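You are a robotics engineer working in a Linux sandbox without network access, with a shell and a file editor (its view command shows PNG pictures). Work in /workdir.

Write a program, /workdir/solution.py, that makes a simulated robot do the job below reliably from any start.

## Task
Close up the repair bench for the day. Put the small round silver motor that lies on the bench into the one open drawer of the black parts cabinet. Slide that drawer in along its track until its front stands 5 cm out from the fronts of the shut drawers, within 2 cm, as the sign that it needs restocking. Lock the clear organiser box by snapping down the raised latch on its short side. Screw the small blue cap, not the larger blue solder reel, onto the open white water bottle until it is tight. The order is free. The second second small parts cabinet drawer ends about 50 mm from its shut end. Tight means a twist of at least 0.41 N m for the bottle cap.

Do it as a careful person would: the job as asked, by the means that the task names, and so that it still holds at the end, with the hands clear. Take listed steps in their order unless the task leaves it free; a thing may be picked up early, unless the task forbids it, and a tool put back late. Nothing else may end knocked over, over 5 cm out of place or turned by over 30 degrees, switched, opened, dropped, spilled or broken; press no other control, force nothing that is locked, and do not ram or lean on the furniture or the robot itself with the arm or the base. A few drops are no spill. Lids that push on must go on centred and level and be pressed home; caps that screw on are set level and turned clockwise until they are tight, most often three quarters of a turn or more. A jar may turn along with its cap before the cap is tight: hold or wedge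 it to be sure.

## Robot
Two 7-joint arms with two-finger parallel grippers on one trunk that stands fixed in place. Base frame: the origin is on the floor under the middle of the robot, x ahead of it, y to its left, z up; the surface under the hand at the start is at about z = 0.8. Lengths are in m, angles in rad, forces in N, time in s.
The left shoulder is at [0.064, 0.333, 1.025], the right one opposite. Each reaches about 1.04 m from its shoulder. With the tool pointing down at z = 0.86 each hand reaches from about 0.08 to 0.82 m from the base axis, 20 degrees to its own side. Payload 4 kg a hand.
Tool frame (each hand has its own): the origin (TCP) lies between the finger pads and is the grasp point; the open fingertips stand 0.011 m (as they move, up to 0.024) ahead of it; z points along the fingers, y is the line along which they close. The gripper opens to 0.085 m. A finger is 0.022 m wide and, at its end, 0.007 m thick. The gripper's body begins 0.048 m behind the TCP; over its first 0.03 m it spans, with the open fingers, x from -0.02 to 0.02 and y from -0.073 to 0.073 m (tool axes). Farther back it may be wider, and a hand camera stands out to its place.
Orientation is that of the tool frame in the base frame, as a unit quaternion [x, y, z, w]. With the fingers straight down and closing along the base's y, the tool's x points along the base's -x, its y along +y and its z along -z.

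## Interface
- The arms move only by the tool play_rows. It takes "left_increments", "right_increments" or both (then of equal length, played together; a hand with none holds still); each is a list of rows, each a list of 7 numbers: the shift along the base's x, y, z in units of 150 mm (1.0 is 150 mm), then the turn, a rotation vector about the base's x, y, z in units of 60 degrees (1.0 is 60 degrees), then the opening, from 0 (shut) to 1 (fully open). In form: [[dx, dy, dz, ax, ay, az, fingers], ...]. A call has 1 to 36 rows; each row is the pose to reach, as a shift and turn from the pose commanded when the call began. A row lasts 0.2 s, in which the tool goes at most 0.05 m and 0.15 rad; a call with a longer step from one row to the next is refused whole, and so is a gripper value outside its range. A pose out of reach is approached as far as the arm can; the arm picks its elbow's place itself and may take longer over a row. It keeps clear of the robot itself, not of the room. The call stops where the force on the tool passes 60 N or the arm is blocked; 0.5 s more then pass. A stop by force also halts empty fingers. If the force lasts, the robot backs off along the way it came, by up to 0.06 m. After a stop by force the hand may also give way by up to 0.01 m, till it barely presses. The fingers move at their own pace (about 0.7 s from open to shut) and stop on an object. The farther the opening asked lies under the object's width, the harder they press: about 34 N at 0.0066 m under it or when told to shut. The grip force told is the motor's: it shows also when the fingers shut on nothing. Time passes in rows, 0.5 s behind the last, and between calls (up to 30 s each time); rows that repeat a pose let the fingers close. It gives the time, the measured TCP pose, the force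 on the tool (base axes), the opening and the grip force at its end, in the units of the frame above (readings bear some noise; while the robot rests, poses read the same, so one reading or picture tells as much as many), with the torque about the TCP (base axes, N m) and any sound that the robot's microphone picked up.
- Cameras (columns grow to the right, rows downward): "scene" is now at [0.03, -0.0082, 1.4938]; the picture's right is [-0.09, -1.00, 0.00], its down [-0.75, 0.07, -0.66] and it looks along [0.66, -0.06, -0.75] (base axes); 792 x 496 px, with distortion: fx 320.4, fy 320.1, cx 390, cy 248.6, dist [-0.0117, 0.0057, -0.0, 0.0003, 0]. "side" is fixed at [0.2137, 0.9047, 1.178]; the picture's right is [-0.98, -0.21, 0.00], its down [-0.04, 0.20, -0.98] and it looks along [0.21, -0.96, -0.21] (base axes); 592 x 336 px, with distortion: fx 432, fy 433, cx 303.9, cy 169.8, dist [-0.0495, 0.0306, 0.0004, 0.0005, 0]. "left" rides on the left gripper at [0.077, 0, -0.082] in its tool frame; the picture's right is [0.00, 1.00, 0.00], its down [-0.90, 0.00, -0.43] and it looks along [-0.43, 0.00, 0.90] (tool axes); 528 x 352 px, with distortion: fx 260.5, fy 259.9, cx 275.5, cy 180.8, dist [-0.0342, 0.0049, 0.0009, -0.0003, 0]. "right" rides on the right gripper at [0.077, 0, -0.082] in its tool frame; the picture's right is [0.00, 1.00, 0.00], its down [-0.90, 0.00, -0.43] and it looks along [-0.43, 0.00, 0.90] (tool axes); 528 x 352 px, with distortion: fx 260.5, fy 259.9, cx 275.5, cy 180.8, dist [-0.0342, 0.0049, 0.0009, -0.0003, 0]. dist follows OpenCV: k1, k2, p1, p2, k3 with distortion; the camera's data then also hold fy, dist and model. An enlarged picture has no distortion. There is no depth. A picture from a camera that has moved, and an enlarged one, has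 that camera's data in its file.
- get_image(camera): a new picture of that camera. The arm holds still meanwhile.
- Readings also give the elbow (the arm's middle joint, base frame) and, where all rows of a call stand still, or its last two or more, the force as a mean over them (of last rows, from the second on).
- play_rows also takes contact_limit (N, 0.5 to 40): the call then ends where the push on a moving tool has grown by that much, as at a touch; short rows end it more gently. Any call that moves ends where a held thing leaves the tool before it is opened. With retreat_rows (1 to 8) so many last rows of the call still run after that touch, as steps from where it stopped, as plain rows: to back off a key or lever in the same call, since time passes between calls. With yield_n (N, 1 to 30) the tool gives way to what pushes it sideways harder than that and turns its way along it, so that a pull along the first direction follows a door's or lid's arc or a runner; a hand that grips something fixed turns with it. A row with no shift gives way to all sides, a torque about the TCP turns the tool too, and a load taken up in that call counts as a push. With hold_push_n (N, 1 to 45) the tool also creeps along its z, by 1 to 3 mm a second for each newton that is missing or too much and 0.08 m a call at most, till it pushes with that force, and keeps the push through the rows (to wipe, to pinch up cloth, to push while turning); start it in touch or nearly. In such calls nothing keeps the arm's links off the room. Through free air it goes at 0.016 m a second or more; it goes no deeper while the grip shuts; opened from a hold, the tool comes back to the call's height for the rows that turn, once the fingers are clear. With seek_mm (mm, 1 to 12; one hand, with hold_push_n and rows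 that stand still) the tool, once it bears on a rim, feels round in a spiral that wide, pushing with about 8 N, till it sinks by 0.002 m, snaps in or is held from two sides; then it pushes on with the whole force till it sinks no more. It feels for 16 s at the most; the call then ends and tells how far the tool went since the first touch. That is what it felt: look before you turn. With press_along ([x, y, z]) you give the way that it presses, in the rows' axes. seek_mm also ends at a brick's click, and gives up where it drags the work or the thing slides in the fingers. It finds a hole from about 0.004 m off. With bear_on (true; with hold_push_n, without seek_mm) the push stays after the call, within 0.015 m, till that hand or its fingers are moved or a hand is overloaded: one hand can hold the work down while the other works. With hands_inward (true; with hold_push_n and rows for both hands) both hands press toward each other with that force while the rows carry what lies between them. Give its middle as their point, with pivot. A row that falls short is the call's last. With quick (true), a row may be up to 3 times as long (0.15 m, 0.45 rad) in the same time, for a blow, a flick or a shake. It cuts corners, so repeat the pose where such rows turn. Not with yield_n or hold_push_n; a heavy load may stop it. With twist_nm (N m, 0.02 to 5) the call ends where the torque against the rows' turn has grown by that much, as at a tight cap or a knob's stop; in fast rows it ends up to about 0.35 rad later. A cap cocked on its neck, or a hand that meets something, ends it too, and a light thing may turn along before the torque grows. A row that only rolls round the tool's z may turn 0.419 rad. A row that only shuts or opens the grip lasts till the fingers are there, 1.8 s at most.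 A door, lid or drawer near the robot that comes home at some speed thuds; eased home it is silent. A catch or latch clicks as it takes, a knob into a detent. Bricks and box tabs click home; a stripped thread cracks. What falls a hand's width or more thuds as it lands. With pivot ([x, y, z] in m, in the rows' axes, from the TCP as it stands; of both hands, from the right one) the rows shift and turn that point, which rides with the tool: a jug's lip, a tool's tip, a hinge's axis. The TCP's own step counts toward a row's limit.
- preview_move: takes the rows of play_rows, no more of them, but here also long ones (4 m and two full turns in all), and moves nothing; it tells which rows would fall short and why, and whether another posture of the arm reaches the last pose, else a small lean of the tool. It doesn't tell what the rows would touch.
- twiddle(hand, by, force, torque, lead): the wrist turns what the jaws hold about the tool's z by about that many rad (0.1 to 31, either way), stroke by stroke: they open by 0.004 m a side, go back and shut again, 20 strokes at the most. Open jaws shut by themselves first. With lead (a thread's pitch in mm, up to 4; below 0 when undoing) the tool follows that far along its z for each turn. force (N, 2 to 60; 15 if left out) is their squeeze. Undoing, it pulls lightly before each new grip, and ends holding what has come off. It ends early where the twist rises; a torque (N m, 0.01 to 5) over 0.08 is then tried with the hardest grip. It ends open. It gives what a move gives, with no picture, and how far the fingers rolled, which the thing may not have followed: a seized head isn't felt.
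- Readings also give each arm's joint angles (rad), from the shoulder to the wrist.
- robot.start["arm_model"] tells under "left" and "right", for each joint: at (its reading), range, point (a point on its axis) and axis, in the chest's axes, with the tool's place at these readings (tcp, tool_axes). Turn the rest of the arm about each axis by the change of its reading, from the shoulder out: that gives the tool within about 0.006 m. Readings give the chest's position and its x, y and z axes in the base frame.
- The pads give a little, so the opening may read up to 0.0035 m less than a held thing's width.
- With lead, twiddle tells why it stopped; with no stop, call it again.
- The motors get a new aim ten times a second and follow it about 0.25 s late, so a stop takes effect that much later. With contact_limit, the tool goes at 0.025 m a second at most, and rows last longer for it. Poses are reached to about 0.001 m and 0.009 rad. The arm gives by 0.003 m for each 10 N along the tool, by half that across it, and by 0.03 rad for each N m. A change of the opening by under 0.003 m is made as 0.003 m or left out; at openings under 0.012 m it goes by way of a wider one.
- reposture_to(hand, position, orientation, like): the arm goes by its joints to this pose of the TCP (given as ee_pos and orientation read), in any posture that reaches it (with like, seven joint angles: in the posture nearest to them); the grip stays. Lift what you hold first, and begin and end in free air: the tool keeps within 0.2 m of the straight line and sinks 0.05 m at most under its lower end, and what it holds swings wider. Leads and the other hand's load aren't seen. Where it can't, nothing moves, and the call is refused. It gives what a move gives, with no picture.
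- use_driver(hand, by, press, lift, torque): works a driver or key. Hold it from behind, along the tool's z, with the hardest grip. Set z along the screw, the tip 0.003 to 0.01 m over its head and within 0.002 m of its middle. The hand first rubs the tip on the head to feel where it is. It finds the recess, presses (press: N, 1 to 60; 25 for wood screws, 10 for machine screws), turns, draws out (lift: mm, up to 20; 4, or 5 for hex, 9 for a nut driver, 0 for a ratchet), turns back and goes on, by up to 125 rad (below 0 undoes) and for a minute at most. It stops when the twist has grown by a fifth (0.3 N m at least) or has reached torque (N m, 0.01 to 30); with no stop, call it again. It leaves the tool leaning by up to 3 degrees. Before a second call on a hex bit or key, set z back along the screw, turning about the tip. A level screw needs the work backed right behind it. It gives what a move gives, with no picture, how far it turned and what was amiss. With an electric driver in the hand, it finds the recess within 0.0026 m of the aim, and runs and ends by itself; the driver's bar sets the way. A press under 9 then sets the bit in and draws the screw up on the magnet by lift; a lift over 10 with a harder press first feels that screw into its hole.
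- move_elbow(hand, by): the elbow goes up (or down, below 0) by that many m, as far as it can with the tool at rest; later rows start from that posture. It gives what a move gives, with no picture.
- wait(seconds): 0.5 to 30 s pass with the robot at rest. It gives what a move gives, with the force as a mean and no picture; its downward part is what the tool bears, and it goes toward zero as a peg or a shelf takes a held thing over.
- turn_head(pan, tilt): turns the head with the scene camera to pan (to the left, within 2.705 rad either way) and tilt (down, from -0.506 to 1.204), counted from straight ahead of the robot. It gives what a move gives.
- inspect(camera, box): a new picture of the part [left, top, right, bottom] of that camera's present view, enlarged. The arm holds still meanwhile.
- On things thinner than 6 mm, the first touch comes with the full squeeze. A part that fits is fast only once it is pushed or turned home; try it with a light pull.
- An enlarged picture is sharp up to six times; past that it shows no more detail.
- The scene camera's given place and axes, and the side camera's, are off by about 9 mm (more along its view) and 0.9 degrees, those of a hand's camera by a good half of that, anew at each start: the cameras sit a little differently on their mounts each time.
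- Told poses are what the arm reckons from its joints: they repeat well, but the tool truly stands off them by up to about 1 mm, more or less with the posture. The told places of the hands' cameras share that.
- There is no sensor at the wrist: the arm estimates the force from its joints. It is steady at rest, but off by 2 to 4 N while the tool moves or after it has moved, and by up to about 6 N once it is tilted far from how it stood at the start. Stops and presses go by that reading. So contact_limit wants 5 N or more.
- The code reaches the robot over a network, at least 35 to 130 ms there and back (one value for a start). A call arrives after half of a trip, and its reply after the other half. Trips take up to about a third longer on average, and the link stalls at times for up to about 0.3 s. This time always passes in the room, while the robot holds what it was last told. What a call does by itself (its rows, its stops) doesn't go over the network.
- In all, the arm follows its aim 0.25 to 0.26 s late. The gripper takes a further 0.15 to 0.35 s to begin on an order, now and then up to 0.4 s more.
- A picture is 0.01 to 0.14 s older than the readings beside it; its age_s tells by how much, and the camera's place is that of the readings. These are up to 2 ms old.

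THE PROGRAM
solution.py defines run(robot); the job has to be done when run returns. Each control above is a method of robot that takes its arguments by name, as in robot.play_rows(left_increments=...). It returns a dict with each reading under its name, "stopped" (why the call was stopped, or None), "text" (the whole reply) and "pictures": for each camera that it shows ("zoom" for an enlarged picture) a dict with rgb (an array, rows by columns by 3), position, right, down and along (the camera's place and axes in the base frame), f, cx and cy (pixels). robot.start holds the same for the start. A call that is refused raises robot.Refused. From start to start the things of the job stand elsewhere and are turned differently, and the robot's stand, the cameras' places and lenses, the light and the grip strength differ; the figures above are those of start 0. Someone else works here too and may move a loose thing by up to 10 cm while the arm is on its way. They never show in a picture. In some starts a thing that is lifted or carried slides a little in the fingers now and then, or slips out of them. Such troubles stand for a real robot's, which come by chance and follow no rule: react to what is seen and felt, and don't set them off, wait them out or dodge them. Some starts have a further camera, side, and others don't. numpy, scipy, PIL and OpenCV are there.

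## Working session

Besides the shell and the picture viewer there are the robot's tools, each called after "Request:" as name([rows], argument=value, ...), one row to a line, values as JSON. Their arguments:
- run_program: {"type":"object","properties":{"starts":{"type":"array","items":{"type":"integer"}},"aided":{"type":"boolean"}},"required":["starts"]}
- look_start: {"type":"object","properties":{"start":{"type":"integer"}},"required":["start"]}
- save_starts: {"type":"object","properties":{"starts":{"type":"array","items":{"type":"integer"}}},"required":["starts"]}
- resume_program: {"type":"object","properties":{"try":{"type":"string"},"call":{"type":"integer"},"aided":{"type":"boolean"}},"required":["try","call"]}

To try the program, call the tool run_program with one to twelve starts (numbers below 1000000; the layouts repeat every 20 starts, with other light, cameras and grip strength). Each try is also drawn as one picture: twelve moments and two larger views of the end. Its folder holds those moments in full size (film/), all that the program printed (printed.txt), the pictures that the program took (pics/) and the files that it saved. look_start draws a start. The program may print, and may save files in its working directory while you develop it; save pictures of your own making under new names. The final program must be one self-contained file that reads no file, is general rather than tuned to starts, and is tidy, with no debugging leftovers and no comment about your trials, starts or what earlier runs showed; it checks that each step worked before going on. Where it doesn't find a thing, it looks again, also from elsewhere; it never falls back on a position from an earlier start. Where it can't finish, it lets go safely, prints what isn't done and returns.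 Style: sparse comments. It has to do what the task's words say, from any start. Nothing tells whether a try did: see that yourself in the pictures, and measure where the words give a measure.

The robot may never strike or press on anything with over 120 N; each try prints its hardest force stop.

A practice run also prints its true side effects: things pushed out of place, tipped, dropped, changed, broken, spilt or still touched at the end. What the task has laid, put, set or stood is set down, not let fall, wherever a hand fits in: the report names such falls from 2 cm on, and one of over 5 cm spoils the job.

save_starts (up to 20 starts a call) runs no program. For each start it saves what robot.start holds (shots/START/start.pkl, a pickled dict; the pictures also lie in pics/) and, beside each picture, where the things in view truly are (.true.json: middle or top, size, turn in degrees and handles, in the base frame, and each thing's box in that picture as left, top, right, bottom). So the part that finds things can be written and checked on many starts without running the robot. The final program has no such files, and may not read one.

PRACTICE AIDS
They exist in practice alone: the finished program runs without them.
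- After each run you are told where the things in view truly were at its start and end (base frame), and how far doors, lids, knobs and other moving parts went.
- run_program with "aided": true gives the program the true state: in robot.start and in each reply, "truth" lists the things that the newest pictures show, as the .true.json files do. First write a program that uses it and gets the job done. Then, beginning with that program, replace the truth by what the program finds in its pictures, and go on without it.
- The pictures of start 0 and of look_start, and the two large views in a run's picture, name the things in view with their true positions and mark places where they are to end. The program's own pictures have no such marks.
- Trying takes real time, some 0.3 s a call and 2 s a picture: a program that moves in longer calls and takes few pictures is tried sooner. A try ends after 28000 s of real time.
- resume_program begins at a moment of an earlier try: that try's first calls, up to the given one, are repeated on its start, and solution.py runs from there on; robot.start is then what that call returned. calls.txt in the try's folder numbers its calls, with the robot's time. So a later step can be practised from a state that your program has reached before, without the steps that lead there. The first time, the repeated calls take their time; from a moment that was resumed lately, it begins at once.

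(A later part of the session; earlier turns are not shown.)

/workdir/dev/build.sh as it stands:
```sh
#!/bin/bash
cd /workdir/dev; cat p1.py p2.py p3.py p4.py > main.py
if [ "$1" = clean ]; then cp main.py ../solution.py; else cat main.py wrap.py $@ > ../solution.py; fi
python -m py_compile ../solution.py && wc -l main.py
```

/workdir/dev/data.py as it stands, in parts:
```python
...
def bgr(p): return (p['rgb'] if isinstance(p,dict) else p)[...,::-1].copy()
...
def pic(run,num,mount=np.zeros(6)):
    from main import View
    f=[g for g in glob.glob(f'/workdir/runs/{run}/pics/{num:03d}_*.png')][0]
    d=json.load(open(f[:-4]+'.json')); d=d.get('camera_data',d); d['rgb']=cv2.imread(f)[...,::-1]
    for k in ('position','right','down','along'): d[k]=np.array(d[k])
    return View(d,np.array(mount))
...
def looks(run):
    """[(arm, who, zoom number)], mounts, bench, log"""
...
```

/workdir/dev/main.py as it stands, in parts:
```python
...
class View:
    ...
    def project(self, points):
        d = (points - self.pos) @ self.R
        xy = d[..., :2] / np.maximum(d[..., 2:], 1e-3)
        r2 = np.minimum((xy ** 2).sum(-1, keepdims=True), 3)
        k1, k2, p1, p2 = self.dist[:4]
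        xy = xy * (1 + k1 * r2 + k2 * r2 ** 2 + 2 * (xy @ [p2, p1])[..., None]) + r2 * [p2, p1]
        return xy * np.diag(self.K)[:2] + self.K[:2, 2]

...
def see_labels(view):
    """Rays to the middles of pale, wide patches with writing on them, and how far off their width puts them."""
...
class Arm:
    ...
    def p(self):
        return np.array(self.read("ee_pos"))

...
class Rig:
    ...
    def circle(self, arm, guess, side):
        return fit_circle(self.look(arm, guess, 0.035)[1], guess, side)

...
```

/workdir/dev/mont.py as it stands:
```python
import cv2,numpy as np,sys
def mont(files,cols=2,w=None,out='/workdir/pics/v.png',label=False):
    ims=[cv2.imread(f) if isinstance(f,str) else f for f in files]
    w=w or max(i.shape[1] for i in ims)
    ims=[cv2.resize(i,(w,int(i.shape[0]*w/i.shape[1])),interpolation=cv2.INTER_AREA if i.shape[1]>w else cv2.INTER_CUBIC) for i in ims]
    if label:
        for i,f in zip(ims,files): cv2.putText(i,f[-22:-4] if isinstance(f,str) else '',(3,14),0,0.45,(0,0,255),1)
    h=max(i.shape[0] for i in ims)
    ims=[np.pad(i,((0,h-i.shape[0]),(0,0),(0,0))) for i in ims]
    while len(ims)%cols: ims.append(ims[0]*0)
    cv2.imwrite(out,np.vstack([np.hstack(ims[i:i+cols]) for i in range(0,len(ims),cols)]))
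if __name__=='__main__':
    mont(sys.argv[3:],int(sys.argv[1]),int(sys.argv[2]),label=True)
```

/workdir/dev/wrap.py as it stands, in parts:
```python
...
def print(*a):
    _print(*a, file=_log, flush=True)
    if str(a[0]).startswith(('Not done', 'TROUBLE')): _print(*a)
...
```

```bash
cd /workdir/runs; for s in 69 81 84; do echo "=== $s"; grep -v "   look\|neck\|wait\|calibrate\|roomiest" 027_start$s/log.txt | cut -c1-165 | grep -v "twist_nm\|fit_circle" ; done
```

```text
=== 69
   spot cap 0.95 [ 0.288  -0.0428  0.8074] yaw None
   spot cap 1.00 [ 0.268  -0.0381  0.8074] yaw None
   clear_place [ 0.335  -0.19    0.7994]
   t=126 play_ l {'contact_limit': 10} p=[ 0.2681 -0.038   0.8256] w=0.0491 F=[-3.8, -1.0, 1.3] Tz=0.23 q7=0.578  
   t=139 play_ l {'contact_limit': 6} p=[ 0.335  -0.1899  0.8256] w=0.0331 F=[-1.9, -1.3, 6.1] Tz=0.19 q7=0.089  
   spot cap 1.00 [ 0.3345 -0.1905  0.8074] yaw None
   t=170 play_ r {'contact_limit': 10} p=[ 0.3383 -0.2004  0.8249] w=0.0491 F=[1.6, 1.4, 2.8] Tz=0.08 q7=2.721  
   t=182 play_ r {'contact_limit': 6} p=[ 0.3407 -0.2065  0.8254] w=0.0331 F=[0.9, 1.3, 5.9] Tz=0.07 q7=-0.264  
   spot cap 1.00 [ 0.3306 -0.1905  0.8074] yaw 2.0
   t=207 play_ r {'contact_limit': 10} p=[ 0.331  -0.1907  0.8253] w=0.0491 F=[-0.5, -0.7, 1.3] Tz=0.01 q7=1.538  
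   t=220 play_ r {'contact_limit': 6} p=[ 0.3309 -0.1906  0.825 ] w=0.0335 F=[-0.6, -1.1, 1.6] Tz=-0.01 q7=-1.005  stopped in row 2 (right hand): the force on the to
   t=229 play_ r {'contact_limit': 10} p=[ 0.3373 -0.2071  0.8269] w=0.0491 F=[0.7, 1.7, 2.3] Tz=0.07 q7=-0.159  
   t=241 play_ r {'contact_limit': 6} p=[ 0.3342 -0.2     0.8304] w=0.0335 F=[0.8, 2.0, 2.2] Tz=0.07 q7=2.847  stopped in row 2 (right hand): the force on the tool c
STEP cap_bottle t=248
   spot cap 0.95 [ 0.288  -0.0428  0.8074] yaw None
   spot cap 0.02 [ 0.3291 -0.1681  0.8074] yaw None NO
   spot cap 0.48 [0.795  0.1301 0.8074] yaw None
   spot cap 0.82 [ 0.3465 -0.1936  0.8074] yaw None
   spot cap 1.00 [ 0.3291 -0.1889  0.8074] yaw None
   is_upright False
   clear_place [ 0.335  -0.19    0.7994]
   t=329 play_ l {'contact_limit': 10} p=[ 0.3289 -0.1887  0.8252] w=0.0491 F=[-2.5, -2.2, 3.3] Tz=0.38 q7=-0.991  
   t=338 repos l {} p=[ 0.3165 -0.154   1.1391] w=0.0066 F=[-2.5, -3.1, -0.6] Tz=0.2 q7=0.089 thud stopped (left hand): the held thing left the tool; the commanded p
TROUBLE the left hand was stopped, or lost what it carried ['cap_bottle:1153', 'start_cap:1081', 'pick_cap:1047', 'ready_cap:1027', 'carry_cap:974', 'travel:577', 'r
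STEP cap_bottle t=358
   spot cap 0.82 [ 0.3465 -0.1936  0.8074] yaw None
   spot cap 1.00 [ 0.3174 -0.1551  0.8074] yaw None
   is_upright False
   clear_place [ 0.335  -0.19    0.7994]
   t=409 play_ l {'contact_limit': 10} p=[ 0.3173 -0.155   0.826 ] w=0.0491 F=[-1.1, -0.5, 2.3] Tz=0.22 q7=-0.997  
   t=424 play_ l {'contact_limit': 6} p=[ 0.3348 -0.1903  0.8256] w=0.0328 F=[-1.5, -1.6, 4.1] Tz=0.29 q7=0.086  
   spot cap 1.00 [ 0.3345 -0.1905  0.8074] yaw None
   is_upright False
   t=455 play_ r {'contact_limit': 10} p=[ 0.3384 -0.1998  0.8252] w=0.0491 F=[1.7, 2.5, 3.5] Tz=0.35 q7=2.709  
   t=467 play_ r {'contact_limit': 6} p=[ 0.3415 -0.2072  0.8263] w=0.0328 F=[1.8, 1.1, 4.8] Tz=0.34 q7=-0.262  stopped in row 2 (right hand): the force on the tool 
   spot cap 1.00 [ 0.328  -0.1918  0.8074] yaw 2.0
   is_upright False
   t=492 play_ r {'contact_limit': 10} p=[ 0.3277 -0.1924  0.8261] w=0.0491 F=[-0.3, -0.3, 1.3] Tz=-0.08 q7=1.513  
   t=506 play_ r {'contact_limit': 6} p=[ 0.3283 -0.1919  0.8264] w=0.0331 F=[-0.2, 0.1, 3.0] Tz=0.03 q7=-1.011  stopped in row 2 (right hand): the force on the tool
   t=515 play_ r {'contact_limit': 10} p=[ 0.3355 -0.2081  0.8265] w=0.0491 F=[0.6, 2.0, 2.4] Tz=0.1 q7=-0.152  
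   t=527 play_ r {'contact_limit': 6} p=[ 0.332  -0.2018  0.8234] w=0.0331 F=[1.1, 2.5, 3.7] Tz=0.26 q7=2.861  
   spot cap 1.00 [ 0.328  -0.1957  0.8074] yaw None
   is_upright True
   spot cap 1.00 [ 0.328  -0.1944  0.8074] yaw None
   is_upright True
   t=566 play_ l {'contact_limit': 10} p=[ 0.3286 -0.1951  0.825 ] w=0.0499 F=[-1.9, -0.7, 3.1] Tz=0.11 q7=-0.998  
   cap_in_hand [-0.3442 -1.1155 17.9385] moved [ 0.3828 -1.1155 -0.6196]
   cap_in_hand [-0.596   0.3592 18.9348] moved [-0.2519  1.4747  0.9964]
   t=587 play_ l {'contact_limit': 6} p=[0.3777 0.0076 1.0442] w=0.0331 F=[-1.3, -1.7, 3.4] Tz=0.24 q7=-2.571  stopped in row 1 (left hand): the force on the tool ch
   t=590 play_ l {'hold_push_n': 8} p=[0.3779 0.0082 1.0437] w=0.0331 F=[-0.7, -1.2, 9.3] Tz=0.23 q7=-1.45  
   t=593 play_ l {'hold_push_n': 8} p=[0.3785 0.0069 1.043 ] w=0.0331 F=[-3.0, -1.0, 7.6] Tz=0.2 q7=-0.339  
   spot capped bottle 0.91 [0.3785 0.0079 1.0274] yaw 0.0
   t=625 play_ r {'contact_limit': 10} p=[0.3782 0.0084 0.967 ] w=0.085 F=[3.6, 5.1, 3.3] Tz=0.24 q7=-0.103  
   t=634 play_ l {'contact_limit': 10} p=[0.3763 0.0076 1.041 ] w=0.0491 F=[-2.6, -1.2, 3.3] Tz=0.09 q7=-2.581  
   turn_cap twist 0.59
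=== 81
   spot cap 0.94 [0.3335 0.0053 0.8084] yaw None
   spot cap 1.00 [0.32   0.0087 0.8084] yaw None
   clear_place [ 0.337  -0.19    0.8004]
   t=122 play_ l {'contact_limit': 10} p=[0.3205 0.0086 0.8268] w=0.0492 F=[-0.2, -0.5, 1.7] Tz=-0.01 q7=-0.983  
   t=136 play_ l {'contact_limit': 6} p=[ 0.3373 -0.1904  0.8268] w=0.0333 F=[0.1, -0.4, 3.2] Tz=0.0 q7=0.089  
   spot cap 1.00 [ 0.3365 -0.1918  0.8084] yaw None
   t=167 play_ r {'contact_limit': 10} p=[ 0.3403 -0.202   0.8258] w=0.0492 F=[1.1, -1.1, 1.7] Tz=0.25 q7=2.704  
   t=176 play_ r {} p=[ 0.3432 -0.2063  0.851 ] w=0.0 F=[1.5, -2.5, 5.2] Tz=0.21 q7=0.059  stopped in row 10 (right hand): the held thing left the tool; the commande
=== 84
   spot cap 0.97 [ 0.327  -0.0402  0.8088] yaw None
   spot cap 1.00 [ 0.3213 -0.0394  0.8088] yaw None
   clear_place [ 0.335  -0.19    0.8008]
   t=128 play_ l {'contact_limit': 10} p=[ 0.3219 -0.0399  0.8276] w=0.0492 F=[0.3, -0.7, -0.1] Tz=0.04 q7=-1.18  
   t=144 play_ l {'contact_limit': 6} p=[ 0.335  -0.19    0.8277] w=0.0332 F=[-0.3, 0.5, 3.4] Tz=0.07 q7=0.091  
   spot cap 1.00 [ 0.3345 -0.1879  0.8088] yaw None
   t=175 play_ r {'contact_limit': 10} p=[ 0.3389 -0.1974  0.8268] w=0.0492 F=[-0.2, -4.3, 0.2] Tz=-0.14 q7=2.717  
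   t=188 play_ r {'contact_limit': 6} p=[ 0.3411 -0.2037  0.8271] w=0.0332 F=[-0.3, -2.6, 3.8] Tz=-0.11 q7=-0.262  
   spot cap 0.99 [ 0.3293 -0.1892  0.8088] yaw 2.0
   t=213 play_ r {'contact_limit': 10} p=[ 0.3292 -0.189   0.8267] w=0.0492 F=[0.6, -0.6, 0.6] Tz=-0.01 q7=1.531  
   t=226 play_ r {'contact_limit': 6} p=[ 0.3291 -0.1891  0.8274] w=0.0332 F=[0.7, -0.4, -0.1] Tz=0.02 q7=-1.021  stopped in row 2 (right hand): the force on the too
   t=235 play_ r {'contact_limit': 10} p=[ 0.3362 -0.2051  0.828 ] w=0.0488 F=[-0.2, -3.6, -0.8] Tz=-0.05 q7=-0.162  
   t=247 play_ r {'contact_limit': 6} p=[ 0.3327 -0.1986  0.8254] w=0.0328 F=[-0.4, -5.5, 2.5] Tz=-0.18 q7=2.854  
STEP cap_bottle t=254
   spot cap 0.97 [ 0.327  -0.0402  0.8088] yaw None
   spot cap 0.00 [ 0.3291 -0.1655  0.8088] yaw None NO
   spot cap 0.44 [0.8236 0.1288 0.8088] yaw None
   spot cap 0.92 [ 0.3322 -0.1871  0.8088] yaw None
   spot cap 0.86 [ 0.3304 -0.1902  0.8088] yaw None
   is_upright False
   clear_place [ 0.335  -0.19    0.8008]
   t=334 play_ l {'contact_limit': 10} p=[ 0.3305 -0.1901  0.827 ] w=0.0492 F=[0.7, 0.5, 0.0] Tz=0.15 q7=-0.991  
   t=349 play_ l {'contact_limit': 6} p=[ 0.3348 -0.1901  0.827 ] w=0.0332 F=[2.1, -0.4, 3.0] Tz=0.0 q7=0.093  
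   spot cap 0.97 [ 0.3332 -0.1879  0.8088] yaw None
   is_upright False
   t=381 play_ r {'contact_limit': 10} p=[ 0.3371 -0.198   0.8267] w=0.05 F=[0.1, -4.0, -0.4] Tz=-0.04 q7=2.723  
   t=393 play_ r {'contact_limit': 6} p=[ 0.3398 -0.2039  0.8285] w=0.0332 F=[0.8, -3.2, 0.2] Tz=0.12 q7=-0.269  stopped in row 2 (right hand): the force on the tool
   spot cap 0.99 [ 0.3293 -0.1892  0.8088] yaw 2.0
   is_upright False
   t=418 play_ r {'contact_limit': 10} p=[ 0.3289 -0.1902  0.827 ] w=0.0492 F=[0.9, -1.6, 0.1] Tz=0.03 q7=1.536  
   t=432 play_ r {'contact_limit': 6} p=[ 0.3297 -0.1888  0.8276] w=0.0332 F=[0.9, -1.5, 0.8] Tz=-0.09 q7=-1.026  stopped in row 2 (right hand): the force on the too
   t=441 play_ r {'contact_limit': 10} p=[ 0.3371 -0.2052  0.828 ] w=0.0492 F=[0.1, -2.8, -0.8] Tz=0.05 q7=-0.168  
   t=453 play_ r {'contact_limit': 6} p=[ 0.3341 -0.1981  0.8248] w=0.0332 F=[0.1, -5.0, 0.1] Tz=-0.05 q7=2.857  
   spot cap 1.00 [ 0.328  -0.1892  0.8088] yaw None
   is_upright True
   spot cap 1.00 [ 0.3306 -0.1892  0.8088] yaw None
   is_upright True
   t=493 play_ l {'contact_limit': 10} p=[ 0.3289 -0.1883  0.8269] w=0.0492 F=[0.4, -1.1, -0.3] Tz=0.2 q7=-0.991  
   cap_in_hand [ 0.1853 -0.9821 17.6466] moved [ 0.088  -0.9821 -0.4457]
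   cap_in_hand [ 0.7163  0.0182 18.1336] moved [0.5309 1.0003 0.487 ]
   t=514 play_ l {'contact_limit': 6} p=[0.3344 0.0829 1.0457] w=0.0335 F=[0.4, -0.7, 1.4] Tz=-0.05 q7=-2.58  stopped in row 1 (left hand): the force on the tool cha
   t=517 play_ l {'hold_push_n': 8} p=[0.3341 0.0826 1.0449] w=0.0335 F=[-0.9, 0.0, 8.2] Tz=0.01 q7=-1.412  
   t=520 play_ l {'hold_push_n': 8} p=[0.3338 0.0831 1.0442] w=0.0335 F=[-0.3, 0.3, 7.0] Tz=0.0 q7=-0.244  
   spot capped bottle 0.96 [0.3348 0.0841 1.0288] yaw 0.0
   t=551 play_ r {'contact_limit': 10} p=[0.3341 0.0845 0.9687] w=0.0853 F=[1.6, -7.6, 1.0] Tz=0.08 q7=-0.18  
   t=561 play_ l {'contact_limit': 10} p=[0.3337 0.0834 1.0417] w=0.0496 F=[1.0, 0.0, 0.0] Tz=0.1 q7=-2.585  
   turn_cap twist 0.80
```

```bash
cd /workdir/dev; ./build.sh
```

```text
1199 main.py
```

Request:
run_program(starts=[77,78,79,93,95,90], aided=true)

```text
start 77: the program ran to its end; ended at 498 s after 265 calls; force stops 0; side effects: none; picture: runs/028_start77/film.png
truly, at the start (base frame, m): rumble motor middle [0.224, -0.063, 0.81], turned 157.0 degrees; second second small parts cabinet drawer inside top [0.737, -0.331, 0.958], turned -90.0 degrees; second second small parts cabinet drawer middle [0.735, -0.331, 0.975], slid to 0.1248 (shut 0.0, open 0.125); organiser latch middle [0.547, 0.265, 0.845], turned to 80.0 degrees (shut 0.0, open 80.0); water bottle middle [0.342, 0.012, 0.914], turned 156.0 degrees; bottle cap middle [0.27, -0.09, 0.808], turned -90.0 degrees; spray bottle trigger middle [0.565, -0.488, 1.025], turned to -0.0 degrees (shut 0.0, open 20.0); circuit board middle [0.48, -0.14, 0.809], turned -90.0 degrees; rear cover middle [0.48, -0.28, 0.808], turned -101.0 degrees
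truly, at the end (base frame, m): rumble motor middle [0.812, -0.302, 0.968], turned 30.0 degrees; second second small parts cabinet drawer inside top [0.812, -0.331, 0.958], turned -90.0 degrees; second second small parts cabinet drawer middle [0.81, -0.331, 0.975], slid to 0.05 (shut 0.0, open 0.125); organiser latch middle [0.547, 0.277, 0.833], turned to -0.0 degrees (shut 0.0, open 80.0); water bottle middle [0.342, 0.012, 0.914], turned 155.0 degrees; spray bottle trigger middle [0.565, -0.488, 1.025], turned to -0.0 degrees (shut 0.0, open 20.0); spray bottle middle [0.565, -0.525, 0.935], turned -90.0 degrees; tested stamp middle [0.45, -0.435, 0.838], turned 0.0 degrees; repair ticket middle [0.45, -0.53, 0.8], turned -90.0 degrees; direction pad middle [0.477, 0.502, 0.806], turned -90.0 degrees; flex film bag middle [0.509, 0.432, 0.841], its own corners [[0.484, 0.47, 0.842], [0.488, 0.392, 0.837], [0.527, 0.402, 0.842], [0.536, 0.466, 0.841]], 100% lying open; flex film bag middle [0.516, 0.423, 0.84], its own corners [[0.481, 0.474, 0.841], [0.484, 0.377, 0.835], [0.548, 0.374, 0.841], [0.552, 0.467, 0.837]], 100% lying open; direction pad middle [0.494, 0.476, 0.806], turned -65.0 degrees; organiser lid middle [0.537, 0.397, 0.849], turned to -0.0 degrees (shut 0.0, open 185.0); boot-shaped trigger middle [0.53, 0.383, 0.824], turned -90.0 degrees; parts organiser middle [0.537, 0.403, 0.821], turned -90.0 degrees
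truly, parts that move: second second small parts cabinet drawer slides from 0 (shut) to 125 (open) mm: 124.8 at the start, 50 to 124.8 on the way, 50 at the end; organiser latch turns from 0 (shut) to 80 (open) degrees: 80 at the start, -0 to 80 on the way, -0 at the end; spray bottle trigger turns from 0 (shut) to 20 (open) degrees: -0 at the start, -0 to -0 on the way, -0 at the end; heat dial turns from 0 (shut) to 120 (open) degrees: 0 at the start, 0 to 0 on the way, 0 at the end; organiser lid turns from 0 (shut) to 185 (open) degrees: -0 at the start, -0 to -0 on the way, -0 at the end; top left small parts cabinet drawer slides from 0 (shut) to 125 (open) mm: 0 at the start, 0 to 0 on the way, 0 at the end; top second small parts cabinet drawer slides from 0 (shut) to 125 (open) mm: 0 at the start, 0 to 0 on the way, 0 at the end; second left small parts cabinet drawer slides from 0 (shut) to 125 (open) mm: 0 at the start, 0 to 0 on the way, 0 at the end

start 78: the program ran to its end; ended at 512 s after 270 calls; force stops 0; side effects: none; picture: runs/028_start78/film.png
truly, at the start (base frame, m): rumble motor middle [0.249, -0.229, 0.81], turned 165.0 degrees; second second small parts cabinet drawer middle [0.785, -0.282, 0.975], slid to 0.1248 (shut 0.0, open 0.125); organiser latch middle [0.597, 0.315, 0.845], turned to 80.0 degrees (shut 0.0, open 80.0); water bottle middle [0.249, 0.24, 0.914], turned 69.0 degrees; bottle cap middle [0.32, -0.04, 0.808], turned -90.0 degrees; spray bottle trigger middle [0.615, -0.438, 1.025], turned to -0.0 degrees (shut 0.0, open 20.0); circuit board middle [0.53, -0.09, 0.809], turned -90.0 degrees; rear cover middle [0.53, -0.23, 0.808], turned -101.0 degrees
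truly, at the end (base frame, m): rumble motor middle [0.87, -0.282, 0.968], turned 2.0 degrees; second second small parts cabinet drawer inside top [0.861, -0.282, 0.958], turned -90.0 degrees; second second small parts cabinet drawer middle [0.86, -0.282, 0.975], slid to 0.0501 (shut 0.0, open 0.125); organiser latch middle [0.597, 0.326, 0.833], turned to -0.0 degrees (shut 0.0, open 80.0); water bottle middle [0.249, 0.24, 0.914], turned 67.0 degrees; spray bottle trigger middle [0.615, -0.438, 1.025], turned to -0.0 degrees (shut 0.0, open 20.0); spray bottle middle [0.615, -0.475, 0.935], turned -90.0 degrees; flex film bag middle [0.559, 0.482, 0.841], its own corners [[0.534, 0.519, 0.842], [0.538, 0.442, 0.837], [0.577, 0.452, 0.842], [0.586, 0.516, 0.841]], 100% lying open; compartment divider middle [0.54, 0.507, 0.821], turned -90.0 degrees; direction pad middle [0.527, 0.552, 0.806], turned -90.0 degrees; bottle cap middle [0.249, 0.24, 1.023], turned 118.0 degrees; flex film bag middle [0.566, 0.473, 0.84], its own corners [[0.531, 0.524, 0.841], [0.534, 0.427, 0.835], [0.598, 0.424, 0.841], [0.602, 0.517, 0.837]], 100% lying open; repair ticket middle [0.5, -0.48, 0.8], turned -90.0 degrees; direction pad middle [0.544, 0.526, 0.806], turned -65.0 degrees; organiser lid middle [0.587, 0.447, 0.849], turned to -0.0 degrees (shut 0.0, open 185.0); tested stamp middle [0.5, -0.385, 0.838], turned 0.0 degrees
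truly, parts that move: second second small parts cabinet drawer slides from 0 (shut) to 125 (open) mm: 124.8 at the start, 50.1 to 124.8 on the way, 50.1 at the end; organiser latch turns from 0 (shut) to 80 (open) degrees: 80 at the start, -0 to 80 on the way, -0 at the end; spray bottle trigger turns from 0 (shut) to 20 (open) degrees: -0 at the start, -0 to -0 on the way, -0 at the end; organiser lid turns from 0 (shut) to 185 (open) degrees: -0 at the start, -0 to -0 on the way, -0 at the end; top second small parts cabinet drawer slides from 0 (shut) to 125 (open) mm: 0 at the start, 0 to 0 on the way, 0 at the end; top left small parts cabinet drawer slides from 0 (shut) to 125 (open) mm: 0 at the start, 0 to 0 on the way, 0 at the end; top third small parts cabinet drawer slides from 0 (shut) to 125 (open) mm: 0 at the start, 0 to 0 on the way, 0 at the end; second left small parts cabinet drawer slides from 0 (shut) to 125 (open) mm: 0 at the start, 0 to 0 on the way, 0 at the end

start 79: the program ran to its end; ended at 513 s after 267 calls; force stops 0; side effects: none; picture: runs/028_start79/film.png
truly, at the start (base frame, m): rumble motor middle [0.404, -0.254, 0.81], turned 151.0 degrees; second second small parts cabinet drawer inside top [0.837, -0.282, 0.958], turned -90.0 degrees; second second small parts cabinet drawer middle [0.835, -0.282, 0.975], slid to 0.1248 (shut 0.0, open 0.125); organiser latch middle [0.647, 0.315, 0.845], turned to 80.0 degrees (shut 0.0, open 80.0); water bottle middle [0.309, 0.046, 0.914], turned -154.0 degrees; bottle cap middle [0.37, -0.04, 0.808], turned -90.0 degrees
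truly, at the end (base frame, m): rumble motor middle [0.952, -0.287, 0.972], turned -86.0 degrees; second second small parts cabinet drawer middle [0.91, -0.282, 0.975], slid to 0.0502 (shut 0.0, open 0.125); organiser latch middle [0.647, 0.326, 0.833], turned to -0.0 degrees (shut 0.0, open 80.0); water bottle middle [0.309, 0.047, 0.914], turned -155.0 degrees; spray bottle trigger middle [0.665, -0.438, 1.025], turned to -0.0 degrees (shut 0.0, open 20.0); direction pad middle [0.577, 0.552, 0.806], turned -90.0 degrees; flex film bag middle [0.609, 0.482, 0.841], its own corners [[0.584, 0.519, 0.842], [0.588, 0.442, 0.837], [0.627, 0.452, 0.842], [0.636, 0.516, 0.841]], 100% lying open; repair ticket middle [0.55, -0.48, 0.8], turned -90.0 degrees; spray bottle middle [0.665, -0.475, 0.935], turned -90.0 degrees; flex film bag middle [0.616, 0.473, 0.84], its own corners [[0.581, 0.524, 0.841], [0.584, 0.427, 0.835], [0.648, 0.424, 0.841], [0.652, 0.517, 0.837]], 100% lying open; direction pad middle [0.594, 0.526, 0.806], turned -65.0 degrees; tested stamp middle [0.55, -0.385, 0.838], turned 0.0 degrees; organiser lid middle [0.637, 0.447, 0.849], turned to -0.0 degrees (shut 0.0, open 185.0); compartment divider middle [0.59, 0.391, 0.821], turned -90.0 degrees; glossy ribbed trigger middle [0.63, 0.407, 0.834], turned -90.0 degrees; parts organiser middle [0.637, 0.452, 0.821], turned -90.0 degrees
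truly, parts that move: second second small parts cabinet drawer slides from 0 (shut) to 125 (open) mm: 124.8 at the start, 50.2 to 124.8 on the way, 50.2 at the end; organiser latch turns from 0 (shut) to 80 (open) degrees: 80 at the start, -0 to 80 on the way, -0 at the end; spray bottle trigger turns from 0 (shut) to 20 (open) degrees: -0 at the start, -0 to -0 on the way, -0 at the end; organiser lid turns from 0 (shut) to 185 (open) degrees: -0 at the start, -0 to -0 on the way, -0 at the end; top second small parts cabinet drawer slides from 0 (shut) to 125 (open) mm: 0 at the start, 0 to 0 on the way, 0 at the end; top left small parts cabinet drawer slides from 0 (shut) to 125 (open) mm: 0 at the start, 0 to 0 on the way, 0 at the end; top third small parts cabinet drawer slides from 0 (shut) to 125 (open) mm: 0 at the start, 0 to 0 on the way, 0 at the end; second third small parts cabinet drawer slides from 0 (shut) to 125 (open) mm: 0 at the start, 0 to 0 on the way, 0 at the end
TROUBLE the right hand does not hold what it should ['store_motor:923', 'check_load:612']

start 93: the program ran to its end; ended at 497 s after 265 calls; force stops 0; side effects: none; picture: runs/028_start93/film.png
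truly, at the start (base frame, m): rumble motor middle [0.273, -0.317, 0.81], turned 180.0 degrees; second second small parts cabinet drawer inside top [0.837, -0.231, 0.958], turned -90.0 degrees; second second small parts cabinet drawer middle [0.835, -0.231, 0.975], slid to 0.1248 (shut 0.0, open 0.125); organiser latch middle [0.647, 0.365, 0.845], turned to 80.0 degrees (shut 0.0, open 80.0); water bottle middle [0.413, 0.264, 0.914], turned -166.0 degrees; bottle cap middle [0.37, 0.01, 0.808], turned -90.0 degrees
truly, at the end (base frame, m): rumble motor middle [0.926, -0.232, 0.972], turned 47.0 degrees; second second small parts cabinet drawer middle [0.909, -0.231, 0.975], slid to 0.0505 (shut 0.0, open 0.125); organiser latch middle [0.647, 0.377, 0.833], turned to -0.0 degrees (shut 0.0, open 80.0); water bottle middle [0.41, 0.264, 0.914], turned -168.0 degrees; bottle cap middle [0.41, 0.264, 1.024], turned 134.0 degrees; spray bottle trigger middle [0.665, -0.388, 1.025], turned to -0.0 degrees (shut 0.0, open 20.0); flex film bag middle [0.609, 0.532, 0.841], its own corners [[0.584, 0.57, 0.842], [0.588, 0.492, 0.837], [0.627, 0.502, 0.842], [0.636, 0.566, 0.841]], 100% lying open; compartment divider middle [0.589, 0.557, 0.821], turned -90.0 degrees; flex film bag middle [0.616, 0.523, 0.84], its own corners [[0.581, 0.574, 0.841], [0.584, 0.477, 0.835], [0.648, 0.474, 0.841], [0.652, 0.567, 0.837]], 100% lying open; direction pad middle [0.577, 0.602, 0.806], turned -90.0 degrees; direction pad middle [0.594, 0.576, 0.806], turned -65.0 degrees; organiser lid middle [0.637, 0.497, 0.849], turned to -0.0 degrees (shut 0.0, open 185.0); compartment divider middle [0.589, 0.442, 0.821], turned -90.0 degrees; repair ticket middle [0.55, -0.43, 0.8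], turned -90.0 degrees; spray bottle middle [0.665, -0.425, 0.935], turned -90.0 degrees; boot-shaped trigger middle [0.63, 0.483, 0.824], turned -90.0 degrees
truly, parts that move: second second small parts cabinet drawer slides from 0 (shut) to 125 (open) mm: 124.8 at the start, 50.5 to 124.8 on the way, 50.5 at the end; organiser latch turns from 0 (shut) to 80 (open) degrees: 80 at the start, -0 to 80 on the way, -0 at the end; spray bottle trigger turns from 0 (shut) to 20 (open) degrees: -0 at the start, -0 to -0 on the way, -0 at the end; organiser lid turns from 0 (shut) to 185 (open) degrees: -0 at the start, -0 to -0 on the way, -0 at the end; top second small parts cabinet drawer slides from 0 (shut) to 125 (open) mm: 0 at the start, 0 to 0 on the way, 0 at the end; top left small parts cabinet drawer slides from 0 (shut) to 125 (open) mm: 0 at the start, 0 to 0 on the way, 0 at the end; top third small parts cabinet drawer slides from 0 (shut) to 125 (open) mm: 0 at the start, 0 to 0 on the way, 0 at the end; top right small parts cabinet drawer slides from 0 (shut) to 125 (open) mm: 0 at the start, 0 to 0 on the way, 0 at the end

start 95: the program ran to its end; ended at 2228 s after 1421 calls; force stops 0; side effects: none; picture: runs/028_start95/film.png
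truly, at the start (base frame, m): rumble motor middle [0.382, -0.306, 0.81], turned -31.0 degrees; second second small parts cabinet drawer inside top [0.837, -0.282, 0.958], turned -90.0 degrees; second second small parts cabinet drawer middle [0.835, -0.282, 0.975], slid to 0.1248 (shut 0.0, open 0.125); organiser latch middle [0.647, 0.315, 0.845], turned to 80.0 degrees (shut 0.0, open 80.0); water bottle middle [0.389, 0.325, 0.914], turned 97.0 degrees; bottle cap middle [0.37, -0.04, 0.808], turned -90.0 degrees
truly, at the end (base frame, m): rumble motor middle [0.382, -0.306, 0.81], turned -31.0 degrees; second second small parts cabinet drawer inside top [0.837, -0.282, 0.958], turned -90.0 degrees; second second small parts cabinet drawer middle [0.835, -0.282, 0.975], slid to 0.1248 (shut 0.0, open 0.125); organiser latch middle [0.647, 0.326, 0.833], turned to -0.0 degrees (shut 0.0, open 80.0); water bottle middle [0.389, 0.324, 0.914], turned 96.0 degrees; bottle cap middle [0.389, 0.324, 1.023], turned 140.0 degrees; spray bottle trigger middle [0.665, -0.438, 1.025], turned to -0.0 degrees (shut 0.0, open 20.0); compartment divider middle [0.59, 0.507, 0.821], turned -90.0 degrees; direction pad middle [0.577, 0.552, 0.806], turned -90.0 degrees; flex film bag middle [0.609, 0.482, 0.841], its own corners [[0.584, 0.519, 0.842], [0.588, 0.442, 0.837], [0.627, 0.452, 0.842], [0.636, 0.516, 0.841]], 100% lying open; repair ticket middle [0.55, -0.48, 0.8], turned -90.0 degrees; spray bottle middle [0.665, -0.475, 0.935], turned -90.0 degrees; flex film bag middle [0.616, 0.473, 0.84], its own corners [[0.581, 0.524, 0.841], [0.584, 0.427, 0.835], [0.648, 0.424, 0.841], [0.652, 0.517, 0.837]], 100% lying open; tested stamp middle [0.55, -0.385, 0.838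], turned 0.0 degrees; direction pad middle [0.594, 0.526, 0.806], turned -65.0 degrees; organiser lid middle [0.637, 0.447, 0.849], turned to -0.0 degrees (shut 0.0, open 185.0)
truly, parts that move: second second small parts cabinet drawer slides from 0 (shut) to 125 (open) mm: 124.8 at the start, 124.8 to 124.8 on the way, 124.8 at the end; organiser latch turns from 0 (shut) to 80 (open) degrees: 80 at the start, -0 to 80 on the way, -0 at the end; spray bottle trigger turns from 0 (shut) to 20 (open) degrees: -0 at the start, -0 to -0 on the way, -0 at the end; organiser lid turns from 0 (shut) to 185 (open) degrees: -0 at the start, -0 to -0 on the way, -0 at the end; top second small parts cabinet drawer slides from 0 (shut) to 125 (open) mm: 0 at the start, 0 to 0 on the way, 0 at the end; top left small parts cabinet drawer slides from 0 (shut) to 125 (open) mm: 0 at the start, 0 to 0 on the way, 0 at the end; top third small parts cabinet drawer slides from 0 (shut) to 125 (open) mm: 0 at the start, 0 to 0 on the way, 0 at the end; second third small parts cabinet drawer slides from 0 (shut) to 125 (open) mm: 0 at the start, 0 to 0 on the way, 0 at the end
TROUBLE the open drawer was not found ['store_motor:916', 'find_drawer:879']
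TROUBLE the open drawer was not found ['store_motor:916', 'find_drawer:879']
TROUBLE the open drawer was not found ['store_motor:916', 'find_drawer:879']
TROUBLE the open drawer was not found ['store_motor:916', 'find_drawer:879']
TROUBLE the open drawer was not found ['store_motor:916', 'find_drawer:879']
TROUBLE the open drawer was not found ['store_motor:916', 'find_drawer:879']
Not done: putting the motor into the drawer (the open drawer was not found).
TROUBLE the open drawer was not found ['set_drawer:938', 'find_drawer:879']
TROUBLE the open drawer was not found ['set_drawer:938', 'find_drawer:879']
TROUBLE the open drawer was not found ['set_drawer:938', 'find_drawer:879']
TROUBLE the open drawer was not found ['set_drawer:938', 'find_drawer:879']
TROUBLE the open drawer was not found ['set_drawer:938', 'find_drawer:879']
TROUBLE the open drawer was not found ['set_drawer:938', 'find_drawer:879']
Not done: setting the drawer 5 cm out (the open drawer was not found).

start 90: the program ran to its end; ended at 482 s after 258 calls; force stops 0; side effects: none; picture: runs/028_start90/film.png
truly, at the start (base frame, m): rumble motor middle [0.331, -0.014, 0.81], turned -40.0 degrees; second second small parts cabinet drawer inside top [0.787, -0.332, 0.958], turned -90.0 degrees; second second small parts cabinet drawer middle [0.785, -0.332, 0.975], slid to 0.1248 (shut 0.0, open 0.125); organiser latch middle [0.597, 0.265, 0.845], turned to 80.0 degrees (shut 0.0, open 80.0); water bottle middle [0.36, 0.169, 0.914], turned -122.0 degrees; bottle cap middle [0.32, -0.09, 0.808], turned -90.0 degrees; circuit board middle [0.53, -0.14, 0.809], turned -90.0 degrees
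truly, at the end (base frame, m): rumble motor middle [0.855, -0.329, 0.968], turned -2.0 degrees; second second small parts cabinet drawer middle [0.86, -0.332, 0.975], slid to 0.0499 (shut 0.0, open 0.125); organiser latch middle [0.597, 0.276, 0.833], turned to -0.0 degrees (shut 0.0, open 80.0); water bottle middle [0.362, 0.17, 0.914], turned -123.0 degrees; spray bottle trigger middle [0.615, -0.488, 1.025], turned to -0.0 degrees (shut 0.0, open 20.0); spray bottle middle [0.615, -0.525, 0.935], turned -90.0 degrees; tested stamp middle [0.5, -0.435, 0.838], turned 0.0 degrees; repair ticket middle [0.5, -0.53, 0.8], turned -90.0 degrees; direction pad middle [0.527, 0.502, 0.806], turned -90.0 degrees; compartment divider middle [0.54, 0.457, 0.821], turned -90.0 degrees; flex film bag middle [0.559, 0.432, 0.841], its own corners [[0.534, 0.469, 0.842], [0.538, 0.392, 0.837], [0.577, 0.402, 0.842], [0.586, 0.466, 0.841]], 100% lying open; direction pad middle [0.544, 0.476, 0.806], turned -65.0 degrees; flex film bag middle [0.566, 0.423, 0.84], its own corners [[0.531, 0.474, 0.841], [0.534, 0.377, 0.835], [0.598, 0.374, 0.841], [0.602, 0.467, 0.837]], 100% lying open; organiser lid middle [0.587, 0.397, 0.849], turned to -0.0 degrees (shut 0.0, open 185.0); bottle cap middle [0.362, 0.17, 1.024], turned 126.0 degrees; boot-shaped trigger middle [0.58, 0.383, 0.824], turned -90.0 degrees
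truly, parts that move: second second small parts cabinet drawer slides from 0 (shut) to 125 (open) mm: 124.8 at the start, 49.9 to 124.8 on the way, 49.9 at the end; organiser latch turns from 0 (shut) to 80 (open) degrees: 80 at the start, -0 to 80 on the way, -0 at the end; spray bottle trigger turns from 0 (shut) to 20 (open) degrees: -0 at the start, -0 to -0 on the way, -0 at the end; organiser lid turns from 0 (shut) to 185 (open) degrees: -0 at the start, -0 to -0 on the way, -0 at the end; top left small parts cabinet drawer slides from 0 (shut) to 125 (open) mm: 0 at the start, 0 to 0 on the way, 0 at the end; top second small parts cabinet drawer slides from 0 (shut) to 125 (open) mm: 0 at the start, 0 to 0 on the way, 0 at the end; second left small parts cabinet drawer slides from 0 (shut) to 125 (open) mm: 0 at the start, 0 to 0 on the way, 0 at the end; top third small parts cabinet drawer slides from 0 (shut) to 125 (open) mm: 0 at the start, 0 to 0 on the way, 0 at the end
```

```bash
cd /workdir/runs; for s in 79 93 77; do echo "=== $s"; sed -n '/STEP store_motor/,/STEP set_drawer/p' 028_start$s/log.txt | cut -c1-180 | grep -v "neck\|   look\|see_"; done; echo; sed -n '/STEP store_motor/,$p' 028_start95/log.txt | grep -v "   look" | head -24 | cut -c1-150 | uniq -c; ls 028_start95/pics | grep png | sed -n 38,75p | tr '\n' ' '; grep -c . 028_start95/calls.txt
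```

```text
=== 79
STEP store_motor t=178
   motor_in_drawer False 0.00
   spot motor 0.36 [ 0.4167 -0.2742  0.8105] yaw 2.53
   spot motor 0.65 [ 0.4097 -0.2565  0.8105] yaw 2.73
   roomiest [ 0.4097 -0.2565  0.8276] z [ 0.  0. -1.] x [-0.9165  0.4001  0.    ] gap 0.193
   spot motor 0.67 [ 0.4092 -0.2565  0.8105] yaw 2.62
   t=251 play_ r {'contact_limit': 10} p=[ 0.4091 -0.2562  0.8274] w=0.0361 F=[-0.5, -0.6, -0.3] Tz=0.2 q7=2.44  
   t=266 play_ r {} p=[ 0.8124 -0.2827  1.0575] w=0.0 F=[-0.3, 0.0, 0.1] Tz=0.2 q7=-0.093  stopped in row 4 (right hand): the held thing left the tool; the commanded pose is now th
TROUBLE the right hand does not hold what it should ['store_motor:923', 'check_load:612']
STEP store_motor t=275
   motor_in_drawer True 0.26
STEP set_drawer t=284
=== 93
STEP store_motor t=168
   motor_in_drawer False 0.00
   spot motor 0.53 [ 0.2893 -0.3158  0.8109] yaw 3.12
   spot motor 0.42 [ 0.2784 -0.3189  0.8109] yaw 3.12
   roomiest [ 0.283 -0.319  0.83 ] z [-0.2376  0.0051 -0.9713] x [ 0.9711 -0.021  -0.2377] gap 0.480
   spot motor 0.21 [ 0.2749 -0.3189  0.8109] yaw 0.0
   t=230 play_ r {'contact_limit': 10} p=[ 0.28   -0.3188  0.8297] w=0.036 F=[-1.0, 1.8, 0.2] Tz=0.16 q7=-0.037  
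   t=244 play_ r {'contact_limit': 6} p=[ 0.8134 -0.2321  0.9987] w=0.0204 F=[-0.8, -0.4, -0.3] Tz=0.03 q7=-0.168  stopped in row 3 (right hand): the force on the tool changed by a
   motor_in_drawer True 0.89
STEP set_drawer t=262
=== 77
STEP store_motor t=171
   motor_in_drawer False 0.00
   spot motor 0.61 [ 0.223  -0.0493  0.8115] yaw 2.73
   spot motor 0.56 [ 0.2303 -0.0641  0.8115] yaw 2.73
   roomiest [ 0.2303 -0.0641  0.8286] z [ 0.  0. -1.] x [-0.9165  0.4001  0.    ] gap 0.032
   spot motor 0.65 [ 0.2293 -0.0631  0.8115] yaw 2.78
   t=235 play_ r {'contact_limit': 10} p=[ 0.2298 -0.063   0.8278] w=0.0364 F=[0.7, -2.0, 0.4] Tz=0.15 q7=1.737  
   t=251 play_ r {'contact_limit': 6} p=[ 0.7134 -0.3301  0.9992] w=0.0203 F=[-2.0, -1.5, 1.4] Tz=0.2 q7=0.016  stopped in row 2 (right hand): the force on the tool changed by as m
   motor_in_drawer True 0.69
STEP set_drawer t=268

      1 STEP store_motor t=171
      1    see_cabinet [ 0.8614 -0.3664  0.9482]
      6    see_drawer None
      1    see_cabinet [ 0.8613 -0.3682  0.9518]
      6    see_drawer None
      5    see_cabinet None
      1 TROUBLE the open drawer was not found ['store_motor:916', 'find_drawer:879']
      1 STEP store_motor t=345
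      1    see_cabinet [ 0.8613 -0.3682  0.9518]
      1    see_drawer None
1004_zoom.png 1005_zoom.png 1006_zoom.png 1007_zoom.png 1008_zoom.png 1009_zoom.png 1010_zoom.png 1013_right.png 1014_zoom.png 1017_right.png 1018_zoom.png 101_left.png 1021_right.png 1022_zoom.png 1025_right.png 1026_zoom.png 1029_right.png 102_zoom.png 1030_zoom.png 1033_right.png 1034_zoom.png 1037_right.png 1038_zoom.png 1039_zoom.png 1040_zoom.png 1041_zoom.png 1044_right.png 1045_zoom.png 1046_zoom.png 1047_zoom.png 1048_zoom.png 1051_right.png 1052_zoom.png 1053_zoom.png 1054_zoom.png 1055_zoom.png 1058_right.png 1059_zoom.png 1421
```

```bash
cd /workdir/dev; cat > t_lab.py <<'E'
import sys
from data import *
import main as M
run=sys.argv[1]
L,mounts,bench,log=looks(run)
names=sorted((int(p.split('/')[-1].split('_')[0]),p.split('_')[-1][:-4]) for p in glob.glob(f'/workdir/runs/{run}/pics/*.png'))
pairs=[b[0] for a,b,c in zip(names,names[1:],names[2:]+[(0,'')]) if a[1]=='right' and b[1]=='zoom' and c[1]!='zoom'][:6]
ims=[]
for n in pairs:
    v=pic(run,n,mounts['right']); im=bgr(v.rgb); labs=M.see_labels(v)
    for ray,far in labs: cv2.circle(im,tuple(int(c) for c in v.project(v.pos+ray*far)),5,(0,0,255),2)
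    print(n,len(labs),[round(f,2) for r,f in labs], np.percentile(v.rgb,[5,50,95,99.5])); ims.append(im)
mont(ims,3,520)
E
python t_lab.py 028_start95
```

```text
112 9 [np.float64(0.5), np.float64(0.44), np.float64(0.51), np.float64(0.54), np.float64(0.56), np.float64(0.43), np.float64(0.58), np.float64(0.4), np.float64(0.53)] [ 33. 116. 191. 235.]
116 13 [np.float64(0.53), np.float64(0.41), np.float64(0.44), np.float64(0.28), np.float64(0.48), np.float64(1.16), np.float64(0.52), np.float64(0.45), np.float64(0.75), np.float64(0.45), np.float64(0.46), np.float64(0.51), np.float64(0.53)] [ 31. 113. 197. 239.]
121 13 [np.float64(0.39), np.float64(0.94), np.float64(0.5), np.float64(0.44), np.float64(0.44), np.float64(0.49), np.float64(0.55), np.float64(0.55), np.float64(1.36), np.float64(0.65), np.float64(0.49), np.float64(0.48), np.float64(0.55)] [ 28. 105. 159. 216.]
125 15 [np.float64(0.54), np.float64(1.2), np.float64(0.49), np.float64(0.57), np.float64(0.55), np.float64(0.55), np.float64(0.72), np.float64(0.5), np.float64(0.56), np.float64(0.78), np.float64(0.66), np.float64(0.73), np.float64(0.74), np.float64(0.6), np.float64(1.39)] [ 30. 111. 170. 222.]
130 12 [np.float64(0.52), np.float64(0.57), np.float64(0.55), np.float64(0.5), np.float64(0.48), np.float64(0.56), np.float64(0.53), np.float64(0.61), np.float64(0.62), np.float64(0.56), np.float64(0.7), np.float64(0.64)] [ 34. 112. 187. 230.]
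134 9 [np.float64(0.52), np.float64(0.58), np.float64(0.63), np.float64(0.56), np.float64(0.49), np.float64(0.49), np.float64(0.57), np.float64(0.6), np.float64(0.53)] [ 34. 107. 176. 222.]
```

View /workdir/pics/v.png

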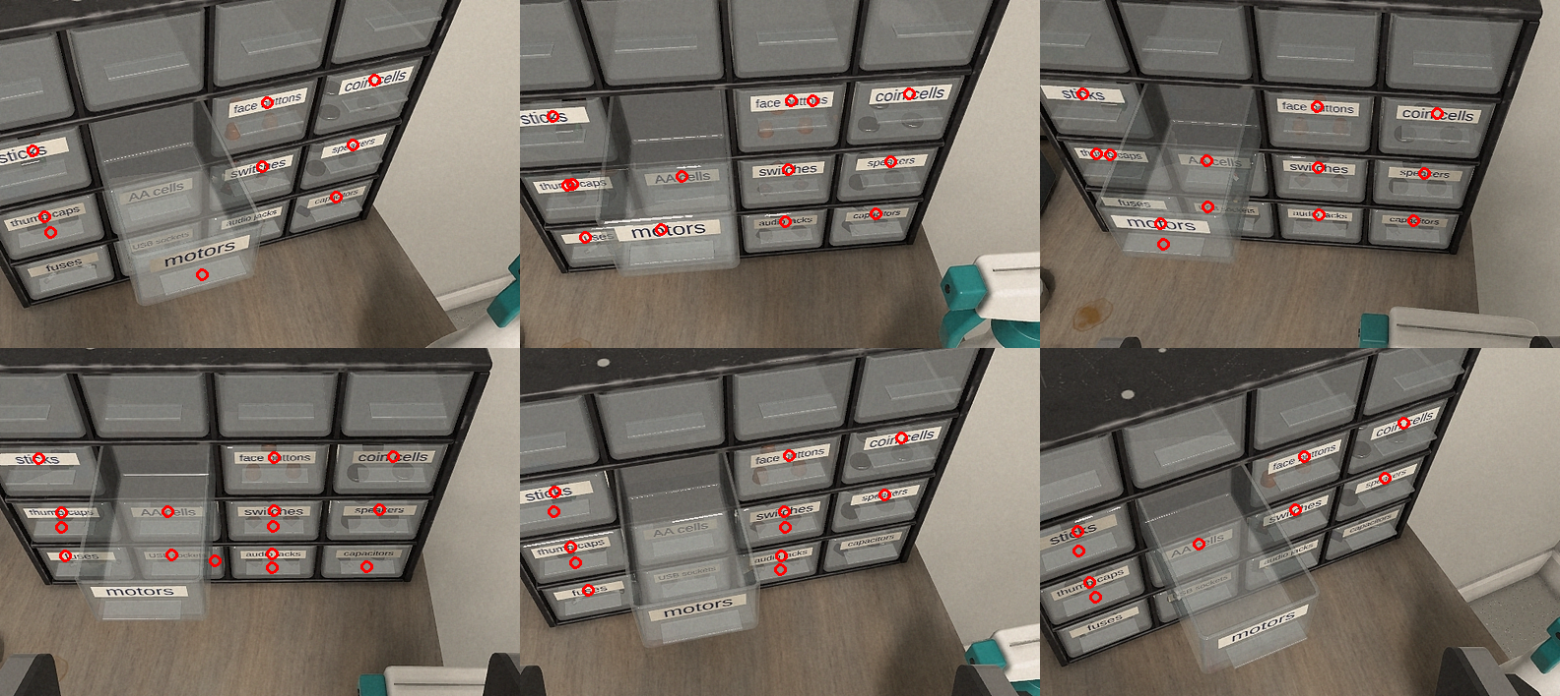

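```bash
cd /workdir/dev; cat > t_lab2.py <<'E'
import sys
from data import *
import main as M
run='028_start95'
L,mounts,bench,log=looks(run)
P=np.array([0.76,-0.282,1.004]); ims=[]
for n in (112,125,130,134):
    v=pic(run,n,mounts['right']); c=v.project(P); grey=cv2.cvtColor(v.rgb,cv2.COLOR_RGB2GRAY); out=[]
    ims.append(cv2.resize(cv2.getRectSubPix(bgr(v.rgb),(160,70),tuple(map(float,c))),None,fx=4,fy=4,interpolation=cv2.INTER_NEAREST))
    for level in range(240,80,-5):
        mask=(grey>level).astype(np.uint8)
        for k in cv2.findContours(mask,cv2.RETR_CCOMP,cv2.CHAIN_APPROX_SIMPLE)[0]:
            r=cv2.minAreaRect(k); s,l=sorted(r[1])
            if np.linalg.norm(r[0]-c)<15 and 40<l<140:
                inside=cv2.fillConvexPoly(np.zeros_like(mask),cv2.convexHull(k),1)>0
                out.append(f"{level}:{l:.0f}/{l/s:.1f}/{cv2.contourArea(k)/l/s:.2f}/{cv2.contourArea(cv2.convexHull(k))/l/s:.2f}/{mask[inside].mean():.2f}")
    print(n,' '.join(out))
mont(ims,2,560)
E
python t_lab2.py
```

```text
112 175:85/7.0/0.61/0.86/0.58 170:85/6.9/0.64/0.91/0.60 165:87/7.0/0.74/0.93/0.62 160:91/7.2/0.74/0.94/0.63 155:94/6.3/0.64/0.90/0.60 150:119/5.5/0.60/0.82/0.61
125 220:97/10.8/0.41/0.87/0.42 215:98/10.9/0.52/0.93/0.52 210:98/10.9/0.91/0.95/0.64 205:98/10.1/0.86/0.93/0.66 200:98/10.1/0.87/0.94/0.67 195:98/9.8/0.86/0.93/0.69 190:98/9.8/0.87/0.93/0.71 185:98/9.8/0.88/0.94/0.72 180:98/9.8/0.89/0.94/0.74 175:98/9.8/0.90/0.94/0.75 170:98/9.8/0.90/0.95/0.76 165:98/9.8/0.91/0.95/0.78 160:98/9.4/0.88/0.96/0.75 155:98/9.4/0.88/0.96/0.76 150:98/9.1/0.86/0.94/0.77 145:78/5.2/0.81/0.95/0.73 145:98/9.0/0.89/0.94/0.79 140:78/4.1/0.78/0.93/0.85 140:99/9.0/0.88/0.93/0.80 135:111/8.1/0.66/0.85/0.74 130:114/3.2/0.81/0.90/0.84 125:124/1.6/0.59/0.81/0.76
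130 180:99/9.9/0.45/0.98/0.53 175:99/9.7/0.87/0.98/0.60 170:99/9.5/0.87/0.98/0.64 165:100/9.6/0.88/0.98/0.66 160:100/9.4/0.87/0.97/0.67 155:101/9.4/0.87/0.97/0.69 150:79/4.8/0.08/0.68/0.31 150:101/9.1/0.87/0.97/0.70 145:101/9.1/0.88/0.97/0.71 140:101/8.9/0.87/0.97/0.72 135:106/3.0/0.72/0.93/0.76 135:109/35.7/0.52/0.91/0.69 130:111/1.5/0.78/0.92/0.77 125:118/1.6/0.79/0.90/0.83 120:121/1.6/0.80/0.92/0.85
134 200:100/12.2/0.54/0.95/0.61 195:100/11.9/0.61/0.94/0.63 190:100/11.7/0.66/0.93/0.64 185:101/11.8/0.67/0.93/0.65 180:101/11.8/0.76/0.94/0.67 175:101/11.8/0.84/0.95/0.68 170:101/11.5/0.83/0.95/0.69 165:101/11.5/0.84/0.95/0.70 160:101/11.3/0.83/0.94/0.72 155:101/11.3/0.84/0.95/0.73 150:101/11.1/0.84/0.94/0.74 145:101/4.8/0.41/0.67/0.61 145:76/26.5/0.28/0.88/0.52 140:114/3.3/0.42/0.82/0.54 135:123/2.9/0.49/0.79/0.61 130:127/2.1/0.56/0.78/0.65 125:133/2.1/0.66/0.84/0.74 120:137/2.1/0.70/0.85/0.79
```

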